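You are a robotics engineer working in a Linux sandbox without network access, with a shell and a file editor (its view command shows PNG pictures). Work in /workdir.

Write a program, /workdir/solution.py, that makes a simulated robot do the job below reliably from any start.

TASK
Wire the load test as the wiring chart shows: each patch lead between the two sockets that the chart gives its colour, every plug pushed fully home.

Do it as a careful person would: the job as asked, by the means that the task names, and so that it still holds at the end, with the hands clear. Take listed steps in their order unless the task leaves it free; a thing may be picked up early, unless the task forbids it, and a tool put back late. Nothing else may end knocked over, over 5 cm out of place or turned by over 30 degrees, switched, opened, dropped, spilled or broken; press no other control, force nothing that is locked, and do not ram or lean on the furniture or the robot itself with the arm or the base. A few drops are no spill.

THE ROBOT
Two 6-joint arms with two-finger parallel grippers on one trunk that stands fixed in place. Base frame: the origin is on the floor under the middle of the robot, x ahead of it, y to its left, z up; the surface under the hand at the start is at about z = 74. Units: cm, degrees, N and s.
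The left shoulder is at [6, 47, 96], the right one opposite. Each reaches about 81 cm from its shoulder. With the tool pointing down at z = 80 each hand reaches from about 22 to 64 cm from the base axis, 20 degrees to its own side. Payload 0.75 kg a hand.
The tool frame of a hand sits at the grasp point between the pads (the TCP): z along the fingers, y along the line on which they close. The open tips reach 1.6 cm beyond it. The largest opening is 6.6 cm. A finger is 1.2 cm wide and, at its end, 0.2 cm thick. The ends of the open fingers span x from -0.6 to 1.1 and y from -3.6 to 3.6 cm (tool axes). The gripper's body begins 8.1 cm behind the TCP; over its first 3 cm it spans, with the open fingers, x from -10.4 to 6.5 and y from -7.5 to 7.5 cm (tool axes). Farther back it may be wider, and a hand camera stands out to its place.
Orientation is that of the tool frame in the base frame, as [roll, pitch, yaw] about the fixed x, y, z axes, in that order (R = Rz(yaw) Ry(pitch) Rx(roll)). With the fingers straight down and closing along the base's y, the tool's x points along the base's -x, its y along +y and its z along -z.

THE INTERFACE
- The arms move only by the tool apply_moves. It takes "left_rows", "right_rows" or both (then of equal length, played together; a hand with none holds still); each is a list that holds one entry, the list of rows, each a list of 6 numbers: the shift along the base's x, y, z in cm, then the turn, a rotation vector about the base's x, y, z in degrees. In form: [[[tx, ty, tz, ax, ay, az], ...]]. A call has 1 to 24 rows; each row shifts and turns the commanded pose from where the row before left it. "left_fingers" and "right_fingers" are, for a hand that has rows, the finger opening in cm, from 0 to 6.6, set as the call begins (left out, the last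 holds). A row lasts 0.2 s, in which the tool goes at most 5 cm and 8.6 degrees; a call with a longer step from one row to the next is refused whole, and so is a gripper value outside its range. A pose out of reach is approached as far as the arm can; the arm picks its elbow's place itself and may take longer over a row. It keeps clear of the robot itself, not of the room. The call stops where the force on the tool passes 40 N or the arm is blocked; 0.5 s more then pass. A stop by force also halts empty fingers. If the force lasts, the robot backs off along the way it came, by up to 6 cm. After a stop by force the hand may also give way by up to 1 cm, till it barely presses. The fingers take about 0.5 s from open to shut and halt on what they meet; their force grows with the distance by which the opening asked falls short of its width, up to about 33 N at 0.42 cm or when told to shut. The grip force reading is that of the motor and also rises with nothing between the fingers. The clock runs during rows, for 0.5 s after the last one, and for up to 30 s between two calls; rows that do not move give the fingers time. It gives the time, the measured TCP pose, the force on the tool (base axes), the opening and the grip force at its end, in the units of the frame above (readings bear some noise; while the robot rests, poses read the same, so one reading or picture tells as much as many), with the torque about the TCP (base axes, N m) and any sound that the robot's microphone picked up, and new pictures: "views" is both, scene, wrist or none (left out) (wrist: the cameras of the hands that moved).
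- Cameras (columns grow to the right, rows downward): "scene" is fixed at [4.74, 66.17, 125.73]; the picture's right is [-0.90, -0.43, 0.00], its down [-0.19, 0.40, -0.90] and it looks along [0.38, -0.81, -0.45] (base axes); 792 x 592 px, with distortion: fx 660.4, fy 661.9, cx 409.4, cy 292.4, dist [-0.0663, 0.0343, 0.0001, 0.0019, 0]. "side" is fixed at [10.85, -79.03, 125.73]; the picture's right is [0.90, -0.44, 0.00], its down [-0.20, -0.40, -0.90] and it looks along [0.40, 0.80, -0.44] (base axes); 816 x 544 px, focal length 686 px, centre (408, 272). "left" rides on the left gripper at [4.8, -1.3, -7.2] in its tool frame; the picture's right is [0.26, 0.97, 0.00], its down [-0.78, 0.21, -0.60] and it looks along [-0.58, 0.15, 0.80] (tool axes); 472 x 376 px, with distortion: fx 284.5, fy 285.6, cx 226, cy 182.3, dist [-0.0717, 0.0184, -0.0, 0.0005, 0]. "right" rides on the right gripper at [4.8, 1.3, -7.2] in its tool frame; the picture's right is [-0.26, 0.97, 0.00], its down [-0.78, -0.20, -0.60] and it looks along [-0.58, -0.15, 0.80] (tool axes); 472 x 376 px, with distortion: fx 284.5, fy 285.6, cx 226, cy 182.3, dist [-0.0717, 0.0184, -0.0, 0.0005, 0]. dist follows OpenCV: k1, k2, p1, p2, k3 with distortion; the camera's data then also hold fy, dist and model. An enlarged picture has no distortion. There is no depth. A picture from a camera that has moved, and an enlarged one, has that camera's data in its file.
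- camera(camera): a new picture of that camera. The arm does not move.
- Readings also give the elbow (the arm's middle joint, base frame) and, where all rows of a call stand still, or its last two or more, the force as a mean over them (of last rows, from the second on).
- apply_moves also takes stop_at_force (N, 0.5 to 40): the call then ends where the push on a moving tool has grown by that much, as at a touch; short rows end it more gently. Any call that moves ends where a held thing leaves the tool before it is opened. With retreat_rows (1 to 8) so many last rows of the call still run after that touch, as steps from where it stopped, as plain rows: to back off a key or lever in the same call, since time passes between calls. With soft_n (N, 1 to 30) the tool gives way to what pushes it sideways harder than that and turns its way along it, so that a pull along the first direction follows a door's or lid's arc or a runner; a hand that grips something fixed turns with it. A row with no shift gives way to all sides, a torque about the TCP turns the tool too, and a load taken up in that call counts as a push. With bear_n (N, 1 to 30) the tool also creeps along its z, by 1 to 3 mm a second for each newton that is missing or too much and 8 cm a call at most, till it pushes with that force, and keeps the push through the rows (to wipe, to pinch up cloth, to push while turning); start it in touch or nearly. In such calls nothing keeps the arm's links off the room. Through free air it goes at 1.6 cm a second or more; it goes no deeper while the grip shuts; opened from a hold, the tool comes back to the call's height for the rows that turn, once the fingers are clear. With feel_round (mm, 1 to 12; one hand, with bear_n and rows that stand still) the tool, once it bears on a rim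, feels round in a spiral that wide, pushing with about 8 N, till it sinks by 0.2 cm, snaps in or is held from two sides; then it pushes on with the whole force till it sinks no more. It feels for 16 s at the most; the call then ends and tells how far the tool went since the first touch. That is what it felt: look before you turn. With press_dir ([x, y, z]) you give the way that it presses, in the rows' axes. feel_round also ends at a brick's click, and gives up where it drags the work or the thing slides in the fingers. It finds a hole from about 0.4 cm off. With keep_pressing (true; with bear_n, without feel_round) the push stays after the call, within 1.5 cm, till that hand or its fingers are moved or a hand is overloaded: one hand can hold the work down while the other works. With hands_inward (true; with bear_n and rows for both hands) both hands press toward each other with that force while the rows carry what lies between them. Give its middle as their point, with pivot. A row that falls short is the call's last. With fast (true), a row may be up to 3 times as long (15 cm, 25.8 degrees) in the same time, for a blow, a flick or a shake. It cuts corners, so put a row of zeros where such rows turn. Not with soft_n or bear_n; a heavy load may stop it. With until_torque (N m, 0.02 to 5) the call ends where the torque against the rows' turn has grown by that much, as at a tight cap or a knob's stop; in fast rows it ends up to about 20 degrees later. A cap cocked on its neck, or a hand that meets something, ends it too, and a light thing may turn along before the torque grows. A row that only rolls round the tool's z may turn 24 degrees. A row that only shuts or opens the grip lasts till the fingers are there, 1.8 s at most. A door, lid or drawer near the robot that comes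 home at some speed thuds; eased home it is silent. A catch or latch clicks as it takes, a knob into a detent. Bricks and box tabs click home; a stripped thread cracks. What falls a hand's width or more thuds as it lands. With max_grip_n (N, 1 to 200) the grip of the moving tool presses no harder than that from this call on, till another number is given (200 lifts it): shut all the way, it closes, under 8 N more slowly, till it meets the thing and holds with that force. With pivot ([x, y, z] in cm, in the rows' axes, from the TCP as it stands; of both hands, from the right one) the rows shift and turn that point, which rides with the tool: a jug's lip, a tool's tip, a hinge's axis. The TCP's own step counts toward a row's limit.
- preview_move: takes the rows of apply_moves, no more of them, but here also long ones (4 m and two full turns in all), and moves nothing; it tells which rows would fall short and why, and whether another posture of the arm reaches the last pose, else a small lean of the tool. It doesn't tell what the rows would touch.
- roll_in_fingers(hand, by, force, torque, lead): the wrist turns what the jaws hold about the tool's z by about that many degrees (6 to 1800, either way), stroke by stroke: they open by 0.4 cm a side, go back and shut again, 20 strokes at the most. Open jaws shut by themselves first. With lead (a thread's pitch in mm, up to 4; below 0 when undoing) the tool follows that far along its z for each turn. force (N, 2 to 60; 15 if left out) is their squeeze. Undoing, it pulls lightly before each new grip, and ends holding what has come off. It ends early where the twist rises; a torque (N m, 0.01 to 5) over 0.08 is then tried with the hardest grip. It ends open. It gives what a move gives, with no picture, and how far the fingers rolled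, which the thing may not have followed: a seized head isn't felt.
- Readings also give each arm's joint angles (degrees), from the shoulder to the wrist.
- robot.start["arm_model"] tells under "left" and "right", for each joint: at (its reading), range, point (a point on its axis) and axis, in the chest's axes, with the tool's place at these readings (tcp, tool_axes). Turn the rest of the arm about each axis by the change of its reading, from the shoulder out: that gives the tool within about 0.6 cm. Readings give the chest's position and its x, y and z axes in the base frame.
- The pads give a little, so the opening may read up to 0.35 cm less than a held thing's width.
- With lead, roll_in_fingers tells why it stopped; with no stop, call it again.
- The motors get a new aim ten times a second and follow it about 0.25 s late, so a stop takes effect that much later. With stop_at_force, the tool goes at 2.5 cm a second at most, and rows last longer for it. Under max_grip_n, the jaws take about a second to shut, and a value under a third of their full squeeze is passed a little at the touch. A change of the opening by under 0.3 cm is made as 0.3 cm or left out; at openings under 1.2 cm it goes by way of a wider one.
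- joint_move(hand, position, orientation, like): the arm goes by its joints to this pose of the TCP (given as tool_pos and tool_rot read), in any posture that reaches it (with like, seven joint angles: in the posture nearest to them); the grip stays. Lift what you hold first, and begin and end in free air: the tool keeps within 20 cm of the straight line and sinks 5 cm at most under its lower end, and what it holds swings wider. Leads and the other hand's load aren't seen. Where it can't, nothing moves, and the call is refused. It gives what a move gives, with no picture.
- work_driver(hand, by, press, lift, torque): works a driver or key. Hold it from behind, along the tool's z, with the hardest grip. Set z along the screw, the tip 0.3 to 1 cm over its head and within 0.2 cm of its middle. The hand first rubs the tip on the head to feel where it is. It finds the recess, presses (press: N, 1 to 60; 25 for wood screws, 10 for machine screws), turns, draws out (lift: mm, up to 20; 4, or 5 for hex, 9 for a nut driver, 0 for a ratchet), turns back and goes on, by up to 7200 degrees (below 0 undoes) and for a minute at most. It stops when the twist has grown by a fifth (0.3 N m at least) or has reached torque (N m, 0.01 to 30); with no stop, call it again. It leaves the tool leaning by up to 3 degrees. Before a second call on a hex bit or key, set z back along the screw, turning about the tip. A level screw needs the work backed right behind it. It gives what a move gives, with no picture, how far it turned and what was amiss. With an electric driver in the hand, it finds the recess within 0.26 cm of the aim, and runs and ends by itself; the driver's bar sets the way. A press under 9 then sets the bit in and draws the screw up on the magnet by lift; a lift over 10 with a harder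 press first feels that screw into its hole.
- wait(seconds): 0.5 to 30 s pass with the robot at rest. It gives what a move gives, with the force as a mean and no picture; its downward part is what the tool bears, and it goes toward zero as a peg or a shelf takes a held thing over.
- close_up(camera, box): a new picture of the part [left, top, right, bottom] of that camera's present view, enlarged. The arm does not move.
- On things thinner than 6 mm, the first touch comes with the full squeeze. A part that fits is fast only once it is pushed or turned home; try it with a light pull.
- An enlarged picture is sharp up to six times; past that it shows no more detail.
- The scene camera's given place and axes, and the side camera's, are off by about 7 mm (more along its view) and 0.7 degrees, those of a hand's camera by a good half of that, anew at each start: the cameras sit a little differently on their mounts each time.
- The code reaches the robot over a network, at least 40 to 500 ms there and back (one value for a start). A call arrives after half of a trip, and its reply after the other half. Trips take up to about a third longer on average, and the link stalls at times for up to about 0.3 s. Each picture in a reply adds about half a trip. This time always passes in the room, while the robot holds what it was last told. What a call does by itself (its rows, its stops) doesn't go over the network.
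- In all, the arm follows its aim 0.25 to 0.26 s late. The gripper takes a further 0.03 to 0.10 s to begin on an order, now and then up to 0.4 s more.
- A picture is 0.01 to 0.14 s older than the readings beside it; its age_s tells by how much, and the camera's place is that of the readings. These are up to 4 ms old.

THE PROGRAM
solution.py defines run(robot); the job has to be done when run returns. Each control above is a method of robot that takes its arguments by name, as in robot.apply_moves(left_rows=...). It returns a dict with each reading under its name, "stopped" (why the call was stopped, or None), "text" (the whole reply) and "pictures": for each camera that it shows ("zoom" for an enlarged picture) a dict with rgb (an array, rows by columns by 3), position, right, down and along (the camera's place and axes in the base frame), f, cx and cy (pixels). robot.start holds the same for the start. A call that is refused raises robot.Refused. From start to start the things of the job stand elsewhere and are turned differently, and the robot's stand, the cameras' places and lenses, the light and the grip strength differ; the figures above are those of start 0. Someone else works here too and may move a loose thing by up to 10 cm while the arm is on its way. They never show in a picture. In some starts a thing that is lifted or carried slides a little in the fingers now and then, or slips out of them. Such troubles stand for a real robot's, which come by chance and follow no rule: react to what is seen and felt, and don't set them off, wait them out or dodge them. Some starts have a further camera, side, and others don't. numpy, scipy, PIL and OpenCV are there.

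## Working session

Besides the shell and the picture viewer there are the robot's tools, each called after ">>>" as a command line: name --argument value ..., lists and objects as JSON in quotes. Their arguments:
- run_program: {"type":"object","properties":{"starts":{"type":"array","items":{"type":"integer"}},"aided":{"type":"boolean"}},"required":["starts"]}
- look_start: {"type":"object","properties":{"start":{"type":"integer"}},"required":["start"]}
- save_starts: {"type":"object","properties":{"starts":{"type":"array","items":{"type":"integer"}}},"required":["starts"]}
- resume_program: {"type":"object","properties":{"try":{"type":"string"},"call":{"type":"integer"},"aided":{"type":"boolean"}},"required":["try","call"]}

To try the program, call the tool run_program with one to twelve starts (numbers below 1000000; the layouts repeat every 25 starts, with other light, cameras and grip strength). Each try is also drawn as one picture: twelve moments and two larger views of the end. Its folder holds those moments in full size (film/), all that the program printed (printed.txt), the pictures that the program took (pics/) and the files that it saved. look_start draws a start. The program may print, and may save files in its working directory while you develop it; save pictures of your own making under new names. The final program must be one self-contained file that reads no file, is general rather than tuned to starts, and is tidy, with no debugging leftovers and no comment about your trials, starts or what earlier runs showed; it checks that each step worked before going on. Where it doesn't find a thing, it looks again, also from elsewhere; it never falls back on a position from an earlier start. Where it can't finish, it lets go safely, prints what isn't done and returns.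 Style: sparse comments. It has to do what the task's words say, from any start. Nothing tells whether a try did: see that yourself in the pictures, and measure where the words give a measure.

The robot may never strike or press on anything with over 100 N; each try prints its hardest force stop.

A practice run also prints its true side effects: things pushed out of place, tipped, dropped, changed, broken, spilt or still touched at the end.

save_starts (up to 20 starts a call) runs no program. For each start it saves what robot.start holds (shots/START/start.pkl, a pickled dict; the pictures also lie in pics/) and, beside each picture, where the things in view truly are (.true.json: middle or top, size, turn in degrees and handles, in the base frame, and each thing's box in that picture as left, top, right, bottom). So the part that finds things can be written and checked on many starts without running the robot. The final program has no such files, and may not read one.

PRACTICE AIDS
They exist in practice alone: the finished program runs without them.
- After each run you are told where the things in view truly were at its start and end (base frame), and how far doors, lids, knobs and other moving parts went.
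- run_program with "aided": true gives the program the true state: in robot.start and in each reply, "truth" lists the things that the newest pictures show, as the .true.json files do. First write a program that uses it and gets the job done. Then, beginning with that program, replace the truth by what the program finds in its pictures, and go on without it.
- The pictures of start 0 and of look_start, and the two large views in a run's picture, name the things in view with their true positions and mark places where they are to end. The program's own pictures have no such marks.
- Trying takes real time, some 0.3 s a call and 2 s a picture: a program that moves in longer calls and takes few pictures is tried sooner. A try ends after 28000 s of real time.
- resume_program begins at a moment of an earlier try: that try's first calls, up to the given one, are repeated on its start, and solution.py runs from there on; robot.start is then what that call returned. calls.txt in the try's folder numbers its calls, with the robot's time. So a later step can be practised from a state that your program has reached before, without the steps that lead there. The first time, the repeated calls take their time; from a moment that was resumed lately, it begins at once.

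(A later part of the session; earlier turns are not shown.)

>>> run_program --starts '[812,813,814,815,816,817,818,819,820,828]'

```text
start 812: the program ran to its end; ended at 751 s after 312 calls; force stops 0; side effects: none; picture: runs/044_start812/film.png
truly, at the start (base frame, cm): yellow patch lead middle [28.7, 17.2, 74.3]; yellow patch plug middle [39.8, 19.4, 74.6], turned -88.0 degrees; yellow patch plug middle [39.5, 14.6, 74.6], turned -93.0 degrees; red patch lead middle [27.3, 8.7, 74.3]; red patch plug middle [38.5, 10.9, 74.6], turned -88.0 degrees; red patch plug middle [37.9, 6.2, 74.6], turned -93.0 degrees; green patch lead middle [28.4, 1.6, 74.3]; green patch plug middle [39.6, 0.8, 74.6], turned -107.0 degrees; green patch plug middle [38.2, -3.8, 74.6], turned -106.0 degrees; black patch lead middle [35.3, -6.8, 74.3]; black patch plug middle [46.4, -5.5, 74.6], turned -96.0 degrees; black patch plug middle [45.9, -10.3, 74.6], turned -96.0 degrees; blue patch lead middle [35.2, -23.7, 74.3]; blue patch plug middle [45.4, -19.0, 74.6], turned -78.0 degrees; blue patch plug middle [46.4, -23.7, 74.6], turned -78.0 degrees; mains adapter box middle [39.1, -37.5, 76.0], turned -6.0 degrees
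truly, at the end (base frame, cm): yellow patch lead middle [41.2, 7.8, 76.5]; yellow patch plug middle [50.9, 16.8, 78.0], turned -90.0 degrees; yellow patch plug middle [50.9, -1.4, 78.0], turned -90.0 degrees; red patch lead middle [40.5, 15.6, 76.1]; red patch plug middle [50.9, 21.2, 78.0], turned -90.0 degrees; red patch plug middle [50.9, 9.7, 78.0], turned -90.0 degrees; green patch lead middle [40.9, -18.3, 76.7]; green patch plug middle [51.0, -14.6, 78.0], turned 90.0 degrees; green patch plug middle [51.0, -21.0, 78.0], turned 90.0 degrees; black patch lead middle [40.5, 0.6, 76.1]; black patch plug middle [50.9, 5.3, 78.0], turned -90.0 degrees; black patch plug middle [50.9, -5.8, 78.0], turned -90.0 degrees; blue patch lead middle [40.8, -17.7, 76.2]; blue patch plug middle [51.0, -10.2, 78.0], turned -90.0 degrees; blue patch plug middle [51.0, -25.4, 78.0], turned -90.0 degrees; long thumb nut middle [34.0, 50.6, 79.6], turned -90.0 degrees
truly, parts that move: shipping carton left bottom flap turns from 90 (shut) to 0 (open) degrees: 0 at the start, 0 to 0 on the way, 0 at the end
Trying again: other leads lie too near the green plug
Trying again: other leads lie too near the yellow plug
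Trying again: other leads lie too near the black plug
Trying again: other leads lie too near the yellow plug
All leads are wired as the chart shows.

start 813: the program ran to its end; ended at 780 s after 333 calls; force stops 0; side effects: none; picture: runs/044_start813/film.png
truly, at the start (base frame, cm): yellow patch lead middle [32.7, 20.8, 74.3]; yellow patch plug middle [42.5, 26.1, 74.6], turned -74.0 degrees; yellow patch plug middle [43.8, 21.5, 74.6], turned -74.0 degrees; red patch lead middle [34.8, 8.6, 74.3]; red patch plug middle [44.8, 13.4, 74.6], turned -77.0 degrees; red patch plug middle [45.9, 8.7, 74.6], turned -77.0 degrees; green patch lead middle [31.7, 1.4, 74.3]; green patch plug middle [42.7, -0.7, 74.6], turned -113.0 degrees; green patch plug middle [40.8, -5.1, 74.6], turned -113.0 degrees; black patch lead middle [35.1, -9.2, 74.3]; black patch plug middle [46.3, -9.3, 74.6], turned -103.0 degrees; black patch plug middle [45.2, -14.0, 74.6], turned -103.0 degrees; blue patch lead middle [33.2, -19.3, 74.3]; blue patch plug middle [44.3, -17.5, 74.6], turned -93.0 degrees; blue patch plug middle [44.0, -22.3, 74.6], turned -93.0 degrees; burnt power module middle [34.1, 39.0, 74.9], turned -84.0 degrees
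truly, at the end (base frame, cm): yellow patch lead middle [41.2, 7.6, 76.7]; yellow patch plug middle [50.9, 16.8, 78.0], turned -90.0 degrees; yellow patch plug middle [50.9, -1.4, 78.0], turned -90.0 degrees; red patch lead middle [40.5, 15.6, 76.1]; red patch plug middle [50.9, 21.2, 78.0], turned -90.0 degrees; red patch plug middle [50.9, 9.7, 78.0], turned -90.0 degrees; green patch lead middle [40.2, -18.0, 76.2]; green patch plug middle [50.9, -14.6, 78.0], turned -90.0 degrees; green patch plug middle [50.9, -21.0, 78.0], turned -90.0 degrees; black patch lead middle [40.5, -0.1, 76.2]; black patch plug middle [50.9, 5.3, 78.0], turned -90.0 degrees; black patch plug middle [50.9, -5.8, 78.0], turned -90.0 degrees; blue patch lead middle [40.8, -17.8, 76.2]; blue patch plug middle [50.9, -10.2, 78.0], turned -90.0 degrees; blue patch plug middle [50.9, -25.4, 78.0], turned -90.0 degrees; long thumb nut middle [34.1, 50.6, 79.6], turned -90.0 degrees
truly, parts that move: shipping carton left bottom flap turns from 90 (shut) to 0 (open) degrees: 0 at the start, 0 to 0 on the way, 0 at the end
Trying again: other leads lie too near the blue plug
Trying again: other leads lie too near the green plug
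Trying again: other leads lie too near the red plug
Trying again: other leads lie too near the red plug
All leads are wired as the chart shows.

start 814: the program ran to its end; ended at 765 s after 302 calls; force stops 0; side effects: none; picture: runs/044_start814/film.png
truly, at the start (base frame, cm): yellow patch lead middle [25.1, 19.8, 74.3]; yellow patch plug middle [36.3, 18.9, 74.6], turned -107.0 degrees; yellow patch plug middle [34.8, 14.3, 74.6], turned -107.0 degrees; red patch lead middle [33.0, 6.9, 74.3]; red patch plug middle [42.4, 12.5, 74.6], turned -75.0 degrees; red patch plug middle [44.3, 8.0, 74.6], turned -72.0 degrees; green patch lead middle [31.4, 2.4, 74.4]; green patch plug middle [42.5, 2.2, 74.6], turned -104.0 degrees; green patch plug middle [41.5, -2.6, 74.6], turned -106.0 degrees; black patch lead middle [34.6, -13.6, 74.3]; black patch plug middle [44.7, -8.6, 74.6], turned -77.0 degrees; black patch plug middle [45.8, -13.3, 74.6], turned -77.0 degrees; blue patch lead middle [33.9, -24.6, 74.3]; blue patch plug middle [43.9, -19.5, 74.6], turned -76.0 degrees; blue patch plug middle [45.1, -24.2, 74.6], turned -76.0 degrees; burnt power module middle [34.1, 39.0, 74.9], turned -84.0 degrees
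truly, at the end (base frame, cm): yellow patch lead middle [41.2, 7.8, 76.4]; yellow patch plug middle [50.9, 16.8, 78.0], turned -90.0 degrees; yellow patch plug middle [50.9, -1.4, 78.0], turned -91.0 degrees; red patch lead middle [40.5, 15.6, 76.1]; red patch plug middle [51.0, 21.2, 78.0], turned -90.0 degrees; red patch plug middle [51.0, 9.7, 78.0], turned -90.0 degrees; green patch lead middle [40.2, -17.9, 76.2]; green patch plug middle [50.9, -14.6, 78.0], turned -90.0 degrees; green patch plug middle [50.9, -21.0, 78.0], turned -90.0 degrees; black patch lead middle [40.5, -0.1, 76.2]; black patch plug middle [51.0, 5.3, 78.0], turned -90.0 degrees; black patch plug middle [50.9, -5.8, 78.0], turned -90.0 degrees; blue patch lead middle [40.7, -17.8, 76.5]; blue patch plug middle [50.9, -10.2, 78.0], turned -90.0 degrees; blue patch plug middle [50.9, -25.4, 78.0], turned -90.0 degrees; long thumb nut middle [34.1, 50.6, 79.6], turned -90.0 degrees
truly, parts that move: shipping carton left bottom flap turns from 90 (shut) to 0 (open) degrees: 0 at the start, 0 to 0 on the way, 0 at the end
Trying again: other leads lie too near the blue plug
Trying again: other leads lie too near the blue plug
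All leads are wired as the chart shows.

start 815: the program ran to its end; ended at 694 s after 318 calls; force stops 0; side effects: none; picture: runs/044_start815/film.png
truly, at the start (base frame, cm): yellow patch lead middle [30.5, 16.8, 74.3]; yellow patch plug middle [39.8, 23.0, 74.6], turned -68.0 degrees; yellow patch plug middle [41.5, 18.6, 74.6], turned -69.0 degrees; red patch lead middle [35.5, 10.3, 74.3]; red patch plug middle [46.0, 14.2, 74.6], turned -82.0 degrees; red patch plug middle [46.7, 9.5, 74.6], turned -82.0 degrees; green patch lead middle [31.9, -2.3, 74.3]; green patch plug middle [42.3, 1.9, 74.6], turned -81.0 degrees; green patch plug middle [43.1, -2.9, 74.6], turned -81.0 degrees; black patch lead middle [31.7, -11.0, 74.3]; black patch plug middle [42.8, -9.1, 74.6], turned -93.0 degrees; black patch plug middle [42.5, -13.9, 74.6], turned -93.0 degrees; blue patch lead middle [32.5, -28.4, 74.3]; blue patch plug middle [43.2, -24.9, 74.6], turned -84.0 degrees; blue patch plug middle [43.6, -29.7, 74.6], turned -84.0 degrees; mains adapter box middle [39.1, -37.5, 76.0], turned -6.0 degrees
truly, at the end (base frame, cm): yellow patch lead middle [41.2, 7.7, 76.5]; yellow patch plug middle [50.9, 16.8, 78.0], turned -90.0 degrees; yellow patch plug middle [50.9, -1.4, 78.0], turned -90.0 degrees; red patch lead middle [40.6, 15.7, 76.1]; red patch plug middle [50.9, 21.2, 78.0], turned -90.0 degrees; red patch plug middle [50.9, 9.7, 78.0], turned -91.0 degrees; green patch lead middle [40.3, -17.9, 76.1]; green patch plug middle [50.9, -14.6, 78.0], turned -90.0 degrees; green patch plug middle [50.9, -21.0, 78.0], turned -90.0 degrees; black patch lead middle [40.4, -0.1, 76.3]; black patch plug middle [50.9,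 5.3, 78.0], turned -90.0 degrees; black patch plug middle [50.9, -5.8, 78.0], turned -90.0 degrees; blue patch lead middle [40.7, -18.0, 76.5]; blue patch plug middle [50.9, -10.2, 78.0], turned -90.0 degrees; blue patch plug middle [50.9, -25.4, 78.0], turned -90.0 degrees; long thumb nut middle [34.1, 50.6, 79.6], turned -90.0 degrees
truly, parts that move: shipping carton left bottom flap turns from 90 (shut) to 0 (open) degrees: 0 at the start, 0 to 0 on the way, 0 at the end
Trying again: other leads lie too near the red plug
Trying again: other leads lie too near the blue plug
All leads are wired as the chart shows.

start 816: the program ran to its end; ended at 690 s after 306 calls; force stops 0; side effects: none; picture: runs/044_start816/film.png
truly, at the start (base frame, cm): yellow patch lead middle [32.0, 17.7, 74.3]; yellow patch plug middle [42.1, 22.4, 74.6], turned -77.0 degrees; yellow patch plug middle [43.2, 17.8, 74.6], turned -77.0 degrees; red patch lead middle [34.7, 2.9, 74.3]; red patch plug middle [43.9, 9.2, 74.6], turned -68.0 degrees; red patch plug middle [45.7, 4.7, 74.6], turned -68.0 degrees; green patch lead middle [30.3, -1.8, 74.5]; green patch plug middle [41.1, 1.0, 74.6], turned -88.0 degrees; green patch plug middle [41.4, -3.8, 74.6], turned -90.0 degrees; black patch lead middle [37.7, -4.3, 74.3]; black patch plug middle [48.7, -2.3, 74.6], turned -92.0 degrees; black patch plug middle [48.5, -7.1, 74.6], turned -92.0 degrees; blue patch lead middle [36.4, -28.2, 74.3]; blue patch plug middle [46.8, -24.1, 74.6], turned -81.0 degrees; blue patch plug middle [47.6, -28.8, 74.6], turned -81.0 degrees; mains adapter box middle [39.1, -37.5, 76.0], turned -6.0 degrees
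truly, at the end (base frame, cm): yellow patch lead middle [41.3, 7.9, 76.6]; yellow patch plug middle [50.9, 16.8, 78.0], turned -90.0 degrees; yellow patch plug middle [50.9, -1.4, 78.0], turned -90.0 degrees; red patch lead middle [40.6, 14.8, 76.1]; red patch plug middle [50.9, 21.2, 78.0], turned -90.0 degrees; red patch plug middle [50.9, 9.7, 78.0], turned -90.0 degrees; green patch lead middle [40.2, -18.1, 76.3]; green patch plug middle [50.9, -14.6, 78.0], turned -89.0 degrees; green patch plug middle [50.9, -21.0, 78.0], turned -90.0 degrees; black patch lead middle [40.5, 0.0, 76.1]; black patch plug middle [50.9, 5.3, 78.0], turned -90.0 degrees; black patch plug middle [50.9, -5.8, 78.0], turned -90.0 degrees; blue patch lead middle [40.8, -17.8, 76.2]; blue patch plug middle [50.9, -10.2, 78.0], turned -90.0 degrees; blue patch plug middle [50.9, -25.4, 78.0], turned -90.0 degrees; long thumb nut middle [34.1, 50.6, 79.6], turned -90.0 degrees
truly, parts that move: shipping carton left bottom flap turns from 90 (shut) to 0 (open) degrees: 0 at the start, 0 to 0 on the way, 0 at the end
Trying again: the black plug is not seen where it was
All leads are wired as the chart shows.

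start 817: the program ran to its end; ended at 768 s after 292 calls; force stops 0; side effects: none; picture: runs/044_start817/film.png
truly, at the start (base frame, cm): yellow patch lead middle [35.2, 17.5, 74.3]; yellow patch plug middle [45.0, 22.8, 74.6], turned -74.0 degrees; yellow patch plug middle [46.3, 18.2, 74.6], turned -74.0 degrees; red patch lead middle [33.2, 9.9, 74.3]; red patch plug middle [43.6, 13.9, 74.6], turned -81.0 degrees; red patch plug middle [44.3, 9.1, 74.6], turned -81.0 degrees; green patch lead middle [27.1, -2.0, 74.3]; green patch plug middle [37.7, 1.7, 74.6], turned -83.0 degrees; green patch plug middle [38.3, -3.0, 74.6], turned -83.0 degrees; black patch lead middle [37.2, -14.3, 74.3]; black patch plug middle [45.9, -7.8, 74.6], turned -65.0 degrees; black patch plug middle [48.5, -11.9, 74.6], turned -70.0 degrees; blue patch lead middle [30.6, -22.5, 74.3]; blue patch plug middle [42.0, -24.4, 74.6], turned -113.0 degrees; blue patch plug middle [39.6, -28.9, 74.6], turned -112.0 degrees; mains adapter box middle [39.1, -37.5, 76.0], turned -6.0 degrees
truly, at the end (base frame, cm): yellow patch lead middle [41.2, 7.6, 76.5]; yellow patch plug middle [50.9, 16.8, 78.0], turned -90.0 degrees; yellow patch plug middle [50.9, -1.4, 78.0], turned -90.0 degrees; red patch lead middle [40.6, 15.7, 76.1]; red patch plug middle [50.9, 21.2, 78.0], turned -90.0 degrees; red patch plug middle [50.9, 9.7, 78.0], turned -90.0 degrees; green patch lead middle [40.2, -18.0, 76.3]; green patch plug middle [50.9, -14.6, 78.0], turned -90.0 degrees; green patch plug middle [50.9, -21.0, 78.0], turned -90.0 degrees; black patch lead middle [40.4, -0.1, 76.2]; black patch plug middle [50.9, 5.3, 78.0], turned -90.0 degrees; black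 patch plug middle [51.0, -5.8, 78.0], turned -90.0 degrees; blue patch lead middle [40.8, -17.7, 76.2]; blue patch plug middle [51.0, -10.2, 78.0], turned -90.0 degrees; blue patch plug middle [50.9, -25.4, 78.0], turned -90.0 degrees; long thumb nut middle [34.1, 50.6, 79.6], turned -90.0 degrees
truly, parts that move: shipping carton left bottom flap turns from 90 (shut) to 0 (open) degrees: 0 at the start, 0 to 0 on the way, 0 at the end
Trying again: other leads lie too near the red plug
All leads are wired as the chart shows.

start 818: the program ran to its end; ended at 605 s after 277 calls; force stops 0; side effects: none; picture: runs/044_start818/film.png
truly, at the start (base frame, cm): yellow patch lead middle [25.9, 23.0, 74.3]; yellow patch plug middle [37.1, 22.9, 74.6], turned -103.0 degrees; yellow patch plug middle [36.1, 18.7, 74.6], turned -100.0 degrees; red patch lead middle [32.1, 14.8, 74.3]; red patch plug middle [42.8, 18.0, 74.6], turned -84.0 degrees; red patch plug middle [43.2, 13.2, 74.6], turned -86.0 degrees; green patch lead middle [35.4, 1.2, 74.3]; green patch plug middle [44.9, 7.2, 74.6], turned -70.0 degrees; green patch plug middle [46.5, 2.7, 74.6], turned -70.0 degrees; black patch lead middle [27.0, -10.0, 74.4]; black patch plug middle [37.1, -5.0, 74.6], turned -74.0 degrees; black patch plug middle [38.2, -9.8, 74.6], turned -79.0 degrees; blue patch lead middle [33.8, -14.0, 74.3]; blue patch plug middle [45.0, -15.9, 74.6], turned -112.0 degrees; blue patch plug middle [42.9, -20.3, 74.6], turned -111.0 degrees; burnt power module middle [34.1, 44.0, 74.9], turned -84.0 degrees
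truly, at the end (base frame, cm): yellow patch lead middle [41.2, 12.8, 76.8]; yellow patch plug middle [50.9, 21.8, 78.0], turned -90.0 degrees; yellow patch plug middle [50.9, 3.6, 78.0], turned -90.0 degrees; red patch lead middle [40.5, 20.6, 76.2]; red patch plug middle [50.9, 26.2, 78.0], turned -90.0 degrees; red patch plug middle [50.9, 14.7, 78.0], turned -90.0 degrees; green patch lead middle [40.3, -12.4, 76.0]; green patch plug middle [50.9, -9.6, 78.0], turned -90.0 degrees; green patch plug middle [50.9, -16.0, 78.0], turned -90.0 degrees; black patch lead middle [40.5, 4.0, 76.1]; black patch plug middle [50.9, 10.3, 78.0], turned -90.0 degrees; black patch plug middle [50.9, -0.8, 78.0], turned -90.0 degrees; blue patch lead middle [40.7, -12.8, 76.5]; blue patch plug middle [50.9, -5.2, 78.0], turned -90.0 degrees; blue patch plug middle [50.9, -20.4, 78.0], turned -90.0 degrees; shipping carton left bottom flap middle [29.1, -48.5, 74.8], turned to 0.0 degrees (shut 90.0, open 0.0)
truly, parts that move: shipping carton left bottom flap turns from 90 (shut) to 0 (open) degrees: 0 at the start, 0 to 0 on the way, 0 at the end
Trying again: other leads lie too near the blue plug
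All leads are wired as the chart shows.

start 819: the program ran to its end; ended at 1172 s after 489 calls; force stops 1, the hardest at 40 N; side effects: none; picture: runs/044_start819/film.png
truly, at the start (base frame, cm): yellow patch lead middle [30.6, 7.7, 74.6]; yellow patch plug middle [38.7, 15.1, 74.6], turned -62.0 degrees; yellow patch plug middle [41.7, 10.7, 74.6], turned -67.0 degrees; red patch lead middle [32.9, 6.2, 74.4]; red patch plug middle [44.2, 5.8, 74.6], turned -107.0 degrees; red patch plug middle [42.7, 1.2, 74.6], turned -104.0 degrees; green patch lead middle [34.3, -16.1, 74.3]; green patch plug middle [43.1, -11.9, 74.6], turned -57.0 degrees; green patch plug middle [45.7, -15.9, 74.6], turned -57.0 degrees; black patch lead middle [28.6, -20.7, 74.3]; black patch plug middle [39.8, -20.5, 74.6], turned -102.0 degrees; black patch plug middle [38.8, -25.2, 74.6], turned -102.0 degrees; blue patch lead middle [30.0, -35.8, 74.3]; blue patch plug middle [41.0, -33.9, 74.6], turned -93.0 degrees; blue patch plug middle [40.8, -38.7, 74.6], turned -93.0 degrees; mains adapter box middle [39.1, -47.5, 76.0], turned -6.0 degrees
truly, at the end (base frame, cm): yellow patch lead middle [45.1, -3.7, 77.3]; yellow patch plug middle [50.9, 6.8, 78.0], turned 90.0 degrees; yellow patch plug middle [50.9, -11.4, 78.0], turned 90.0 degrees; red patch lead middle [43.3, 1.7, 75.9]; red patch plug middle [50.9, 11.2, 78.0], turned -90.0 degrees; red patch plug middle [50.9, -0.3, 78.0], turned -90.0 degrees; green patch lead middle [41.2, -24.6, 76.1]; green patch plug middle [50.9, -24.6, 78.0], turned -90.0 degrees; green patch plug middle [50.9, -31.0, 78.0], turned -90.0 degrees; black patch lead middle [40.5, -10.3, 76.0]; black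 patch plug middle [50.9, -4.7, 78.0], turned -90.0 degrees; black patch plug middle [50.9, -15.8, 78.0], turned -90.0 degrees; blue patch lead middle [40.8, -27.8, 76.3]; blue patch plug middle [50.9, -20.2, 78.0], turned -90.0 degrees; blue patch plug middle [50.9, -35.4, 78.0], turned -90.0 degrees; long thumb nut middle [34.1, 40.6, 79.6], turned -90.0 degrees
Trying again: other leads lie too near the yellow plug
Trying again: other leads lie too near the yellow plug
Trying again: other leads lie too near the yellow plug
Trying again: the yellow plug is not seen where it was
Trying again: the plug sits badly in the fingers
Trying again: other leads lie too near the blue plug
All leads are wired as the chart shows.

start 820: the program ran to its end; ended at 849 s after 341 calls; force stops 0; side effects: none; picture: runs/044_start820/film.png
truly, at the start (base frame, cm): yellow patch lead middle [26.0, 31.0, 74.3]; yellow patch plug middle [37.1, 29.8, 74.6], turned -109.0 degrees; yellow patch plug middle [35.6, 25.3, 74.6], turned -109.0 degrees; red patch lead middle [35.0, 16.0, 74.3]; red patch plug middle [44.2, 22.4, 74.6], turned -67.0 degrees; red patch plug middle [46.0, 18.0, 74.6], turned -67.0 degrees; green patch lead middle [29.1, 4.6, 74.3]; green patch plug middle [38.1, 11.2, 74.6], turned -66.0 degrees; green patch plug middle [40.1, 6.8, 74.6], turned -66.0 degrees; black patch lead middle [37.4, -2.0, 74.3]; black patch plug middle [46.6, 4.3, 74.6], turned -68.0 degrees; black patch plug middle [48.4, -0.2, 74.6], turned -68.0 degrees; blue patch lead middle [30.9, -11.2, 74.3]; blue patch plug middle [41.5, -14.8, 74.6], turned -121.0 degrees; blue patch plug middle [39.0, -18.9, 74.6], turned -121.0 degrees; mains adapter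 box middle [39.1, -27.5, 76.0], turned -6.0 degrees
truly, at the end (base frame, cm): yellow patch lead middle [41.2, 18.1, 76.6]; yellow patch plug middle [50.9, 26.8, 78.0], turned -90.0 degrees; yellow patch plug middle [50.9, 8.6, 78.0], turned -90.0 degrees; red patch lead middle [40.5, 25.5, 76.1]; red patch plug middle [50.9, 31.2, 78.0], turned -90.0 degrees; red patch plug middle [50.9, 19.7, 78.0], turned -90.0 degrees; green patch lead middle [40.2, -7.7, 76.1]; green patch plug middle [50.9, -4.6, 78.0], turned -90.0 degrees; green patch plug middle [50.9, -11.0, 78.0], turned -91.0 degrees; black patch lead middle [40.4, 10.0, 76.3]; black patch plug middle [50.9, 15.3, 78.0], turned -90.0 degrees; black patch plug middle [50.9, 4.2, 78.0], turned -90.0 degrees; blue patch lead middle [40.8, -7.9, 76.5]; blue patch plug middle [50.9, -0.2, 78.0], turned -90.0 degrees; blue patch plug middle [51.0, -15.4, 78.0], turned -90.0 degrees; shipping carton left bottom flap middle [29.1, -43.5, 74.8], turned to 0.0 degrees (shut 90.0, open 0.0)
truly, parts that move: shipping carton left bottom flap turns from 90 (shut) to 0 (open) degrees: 0 at the start, 0 to 0 on the way, 0 at the end
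Trying again: other leads lie too near the blue plug
Trying again: other leads lie too near the blue plug
Trying again: other leads lie too near the blue plug
Trying again: other leads lie too near the blue plug
All leads are wired as the chart shows.

start 828: the program ran to its end; ended at 942 s after 369 calls; force stops 0; side effects: none; picture: runs/044_start828/film.png
truly, at the start (base frame, cm): yellow patch lead middle [28.9, 30.0, 74.3]; yellow patch plug middle [39.4, 33.7, 74.6], turned -84.0 degrees; yellow patch plug middle [40.0, 28.9, 74.6], turned -84.0 degrees; red patch lead middle [28.5, 19.2, 74.3]; red patch plug middle [39.4, 21.6, 74.6], turned -90.0 degrees; red patch plug middle [39.4, 16.8, 74.6], turned -90.0 degrees; green patch lead middle [38.4, 4.1, 74.4]; green patch plug middle [46.3, 11.9, 74.6], turned -58.0 degrees; green patch plug middle [48.9, 7.8, 74.6], turned -58.0 degrees; black patch lead middle [27.1, 5.0, 74.3]; black patch plug middle [38.0, 2.2, 74.6], turned -117.0 degrees; black patch plug middle [35.8, -2.1, 74.6], turned -117.0 degrees; blue patch lead middle [33.5, -19.7, 74.3]; blue patch plug middle [42.7, -13.3, 74.6], turned -68.0 degrees; blue patch plug middle [44.5, -17.7, 74.6], turned -68.0 degrees; mains adapter box middle [39.1, -27.5, 76.0], turned -6.0 degrees
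truly, at the end (base frame, cm): yellow patch lead middle [41.2, 17.7, 76.4]; yellow patch plug middle [50.9, 26.8, 78.0], turned -90.0 degrees; yellow patch plug middle [50.9, 8.6, 78.0], turned -90.0 degrees; red patch lead middle [40.5, 25.3, 76.1]; red patch plug middle [50.9, 31.2, 78.0], turned -89.0 degrees; red patch plug middle [50.9, 19.7, 78.0], turned -90.0 degrees; green patch lead middle [40.4, -8.2, 76.0]; green patch plug middle [50.9, -4.6, 78.0], turned -90.0 degrees; green patch plug middle [50.9, -11.0, 78.0], turned -90.0 degrees; black patch lead middle [42.0, 10.7, 76.5]; black patch plug middle [50.9, 4.2, 78.0], turned -90.0 degrees; black patch plug middle [50.9, 15.3, 78.0], turned -89.0 degrees; blue patch lead middle [40.7, -7.3, 76.5]; blue patch plug middle [50.9, -0.2, 78.0], turned -89.0 degrees; blue patch plug middle [50.9, -15.4, 78.0], turned -90.0 degrees; shipping carton left bottom flap middle [29.1, -43.5, 74.8], turned to 0.0 degrees (shut 90.0, open 0.0)
truly, parts that move: shipping carton left bottom flap turns from 90 (shut) to 0 (open) degrees: 0 at the start, 0 to 0 on the way, 0 at the end
Trying again: other leads lie too near the yellow plug
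Trying again: other leads lie too near the blue plug
Trying again: other leads lie too near the blue plug
Trying again: the black plug is not seen where it was
Trying again: a black plug is not to be seen
Trying again: a black plug is not to be seen
All leads are wired as the chart shows.
```

```bash
cd /workdir; cmp solution.py runs/044_start819/solution.py && cmp solution.py /tmp/solution_044.py && echo "delivered file = tested file"; grep -nE "^(import|from) " solution.py; grep -nE "open\(|truth|pickle|/workdir|note\(" solution.py; grep -n "#" solution.py; wc -l solution.py
```

```text
delivered file = tested file
2:from collections import Counter
3:from itertools import permutations, product
5:import cv2
6:import numpy as np
7:from scipy.optimize import least_squares
8:from scipy.spatial.transform import Rotation as Rot
766:SHEEN = 0.1  # a glossy black plug looks this much deeper in than it is
1031:        # Backing away first keeps the pin from hooking a cable that lies over it.
1076:        # The push drifts inward and down, so the pin starts a little outward and high.
1254:        # A plugged lead runs loosely through the fingers, which end crosswise so that its free end stays on the table.
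1348 solution.py
```

View /workdir/runs/044_start819/film.png

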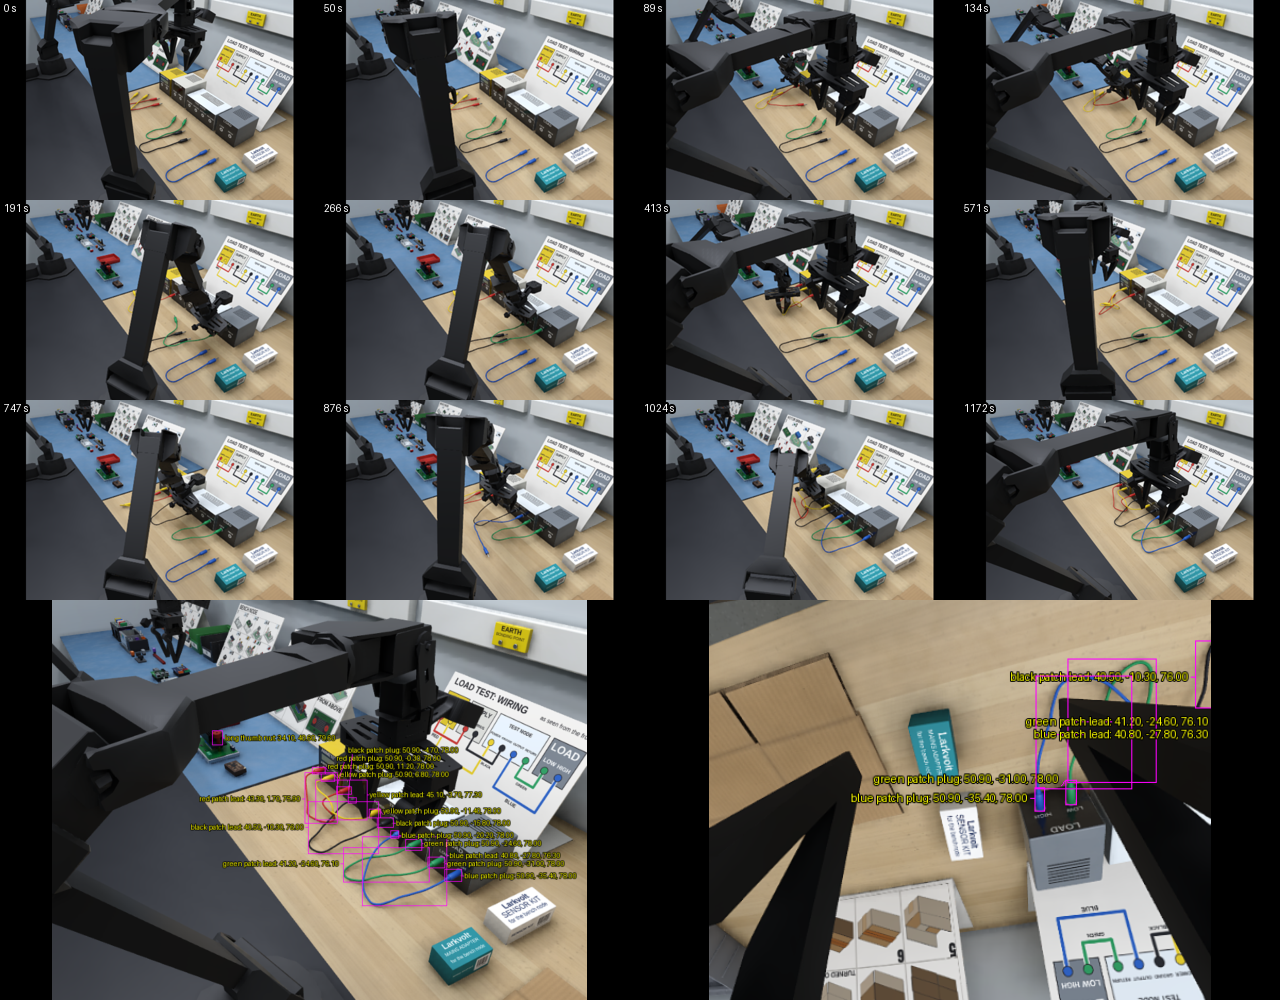

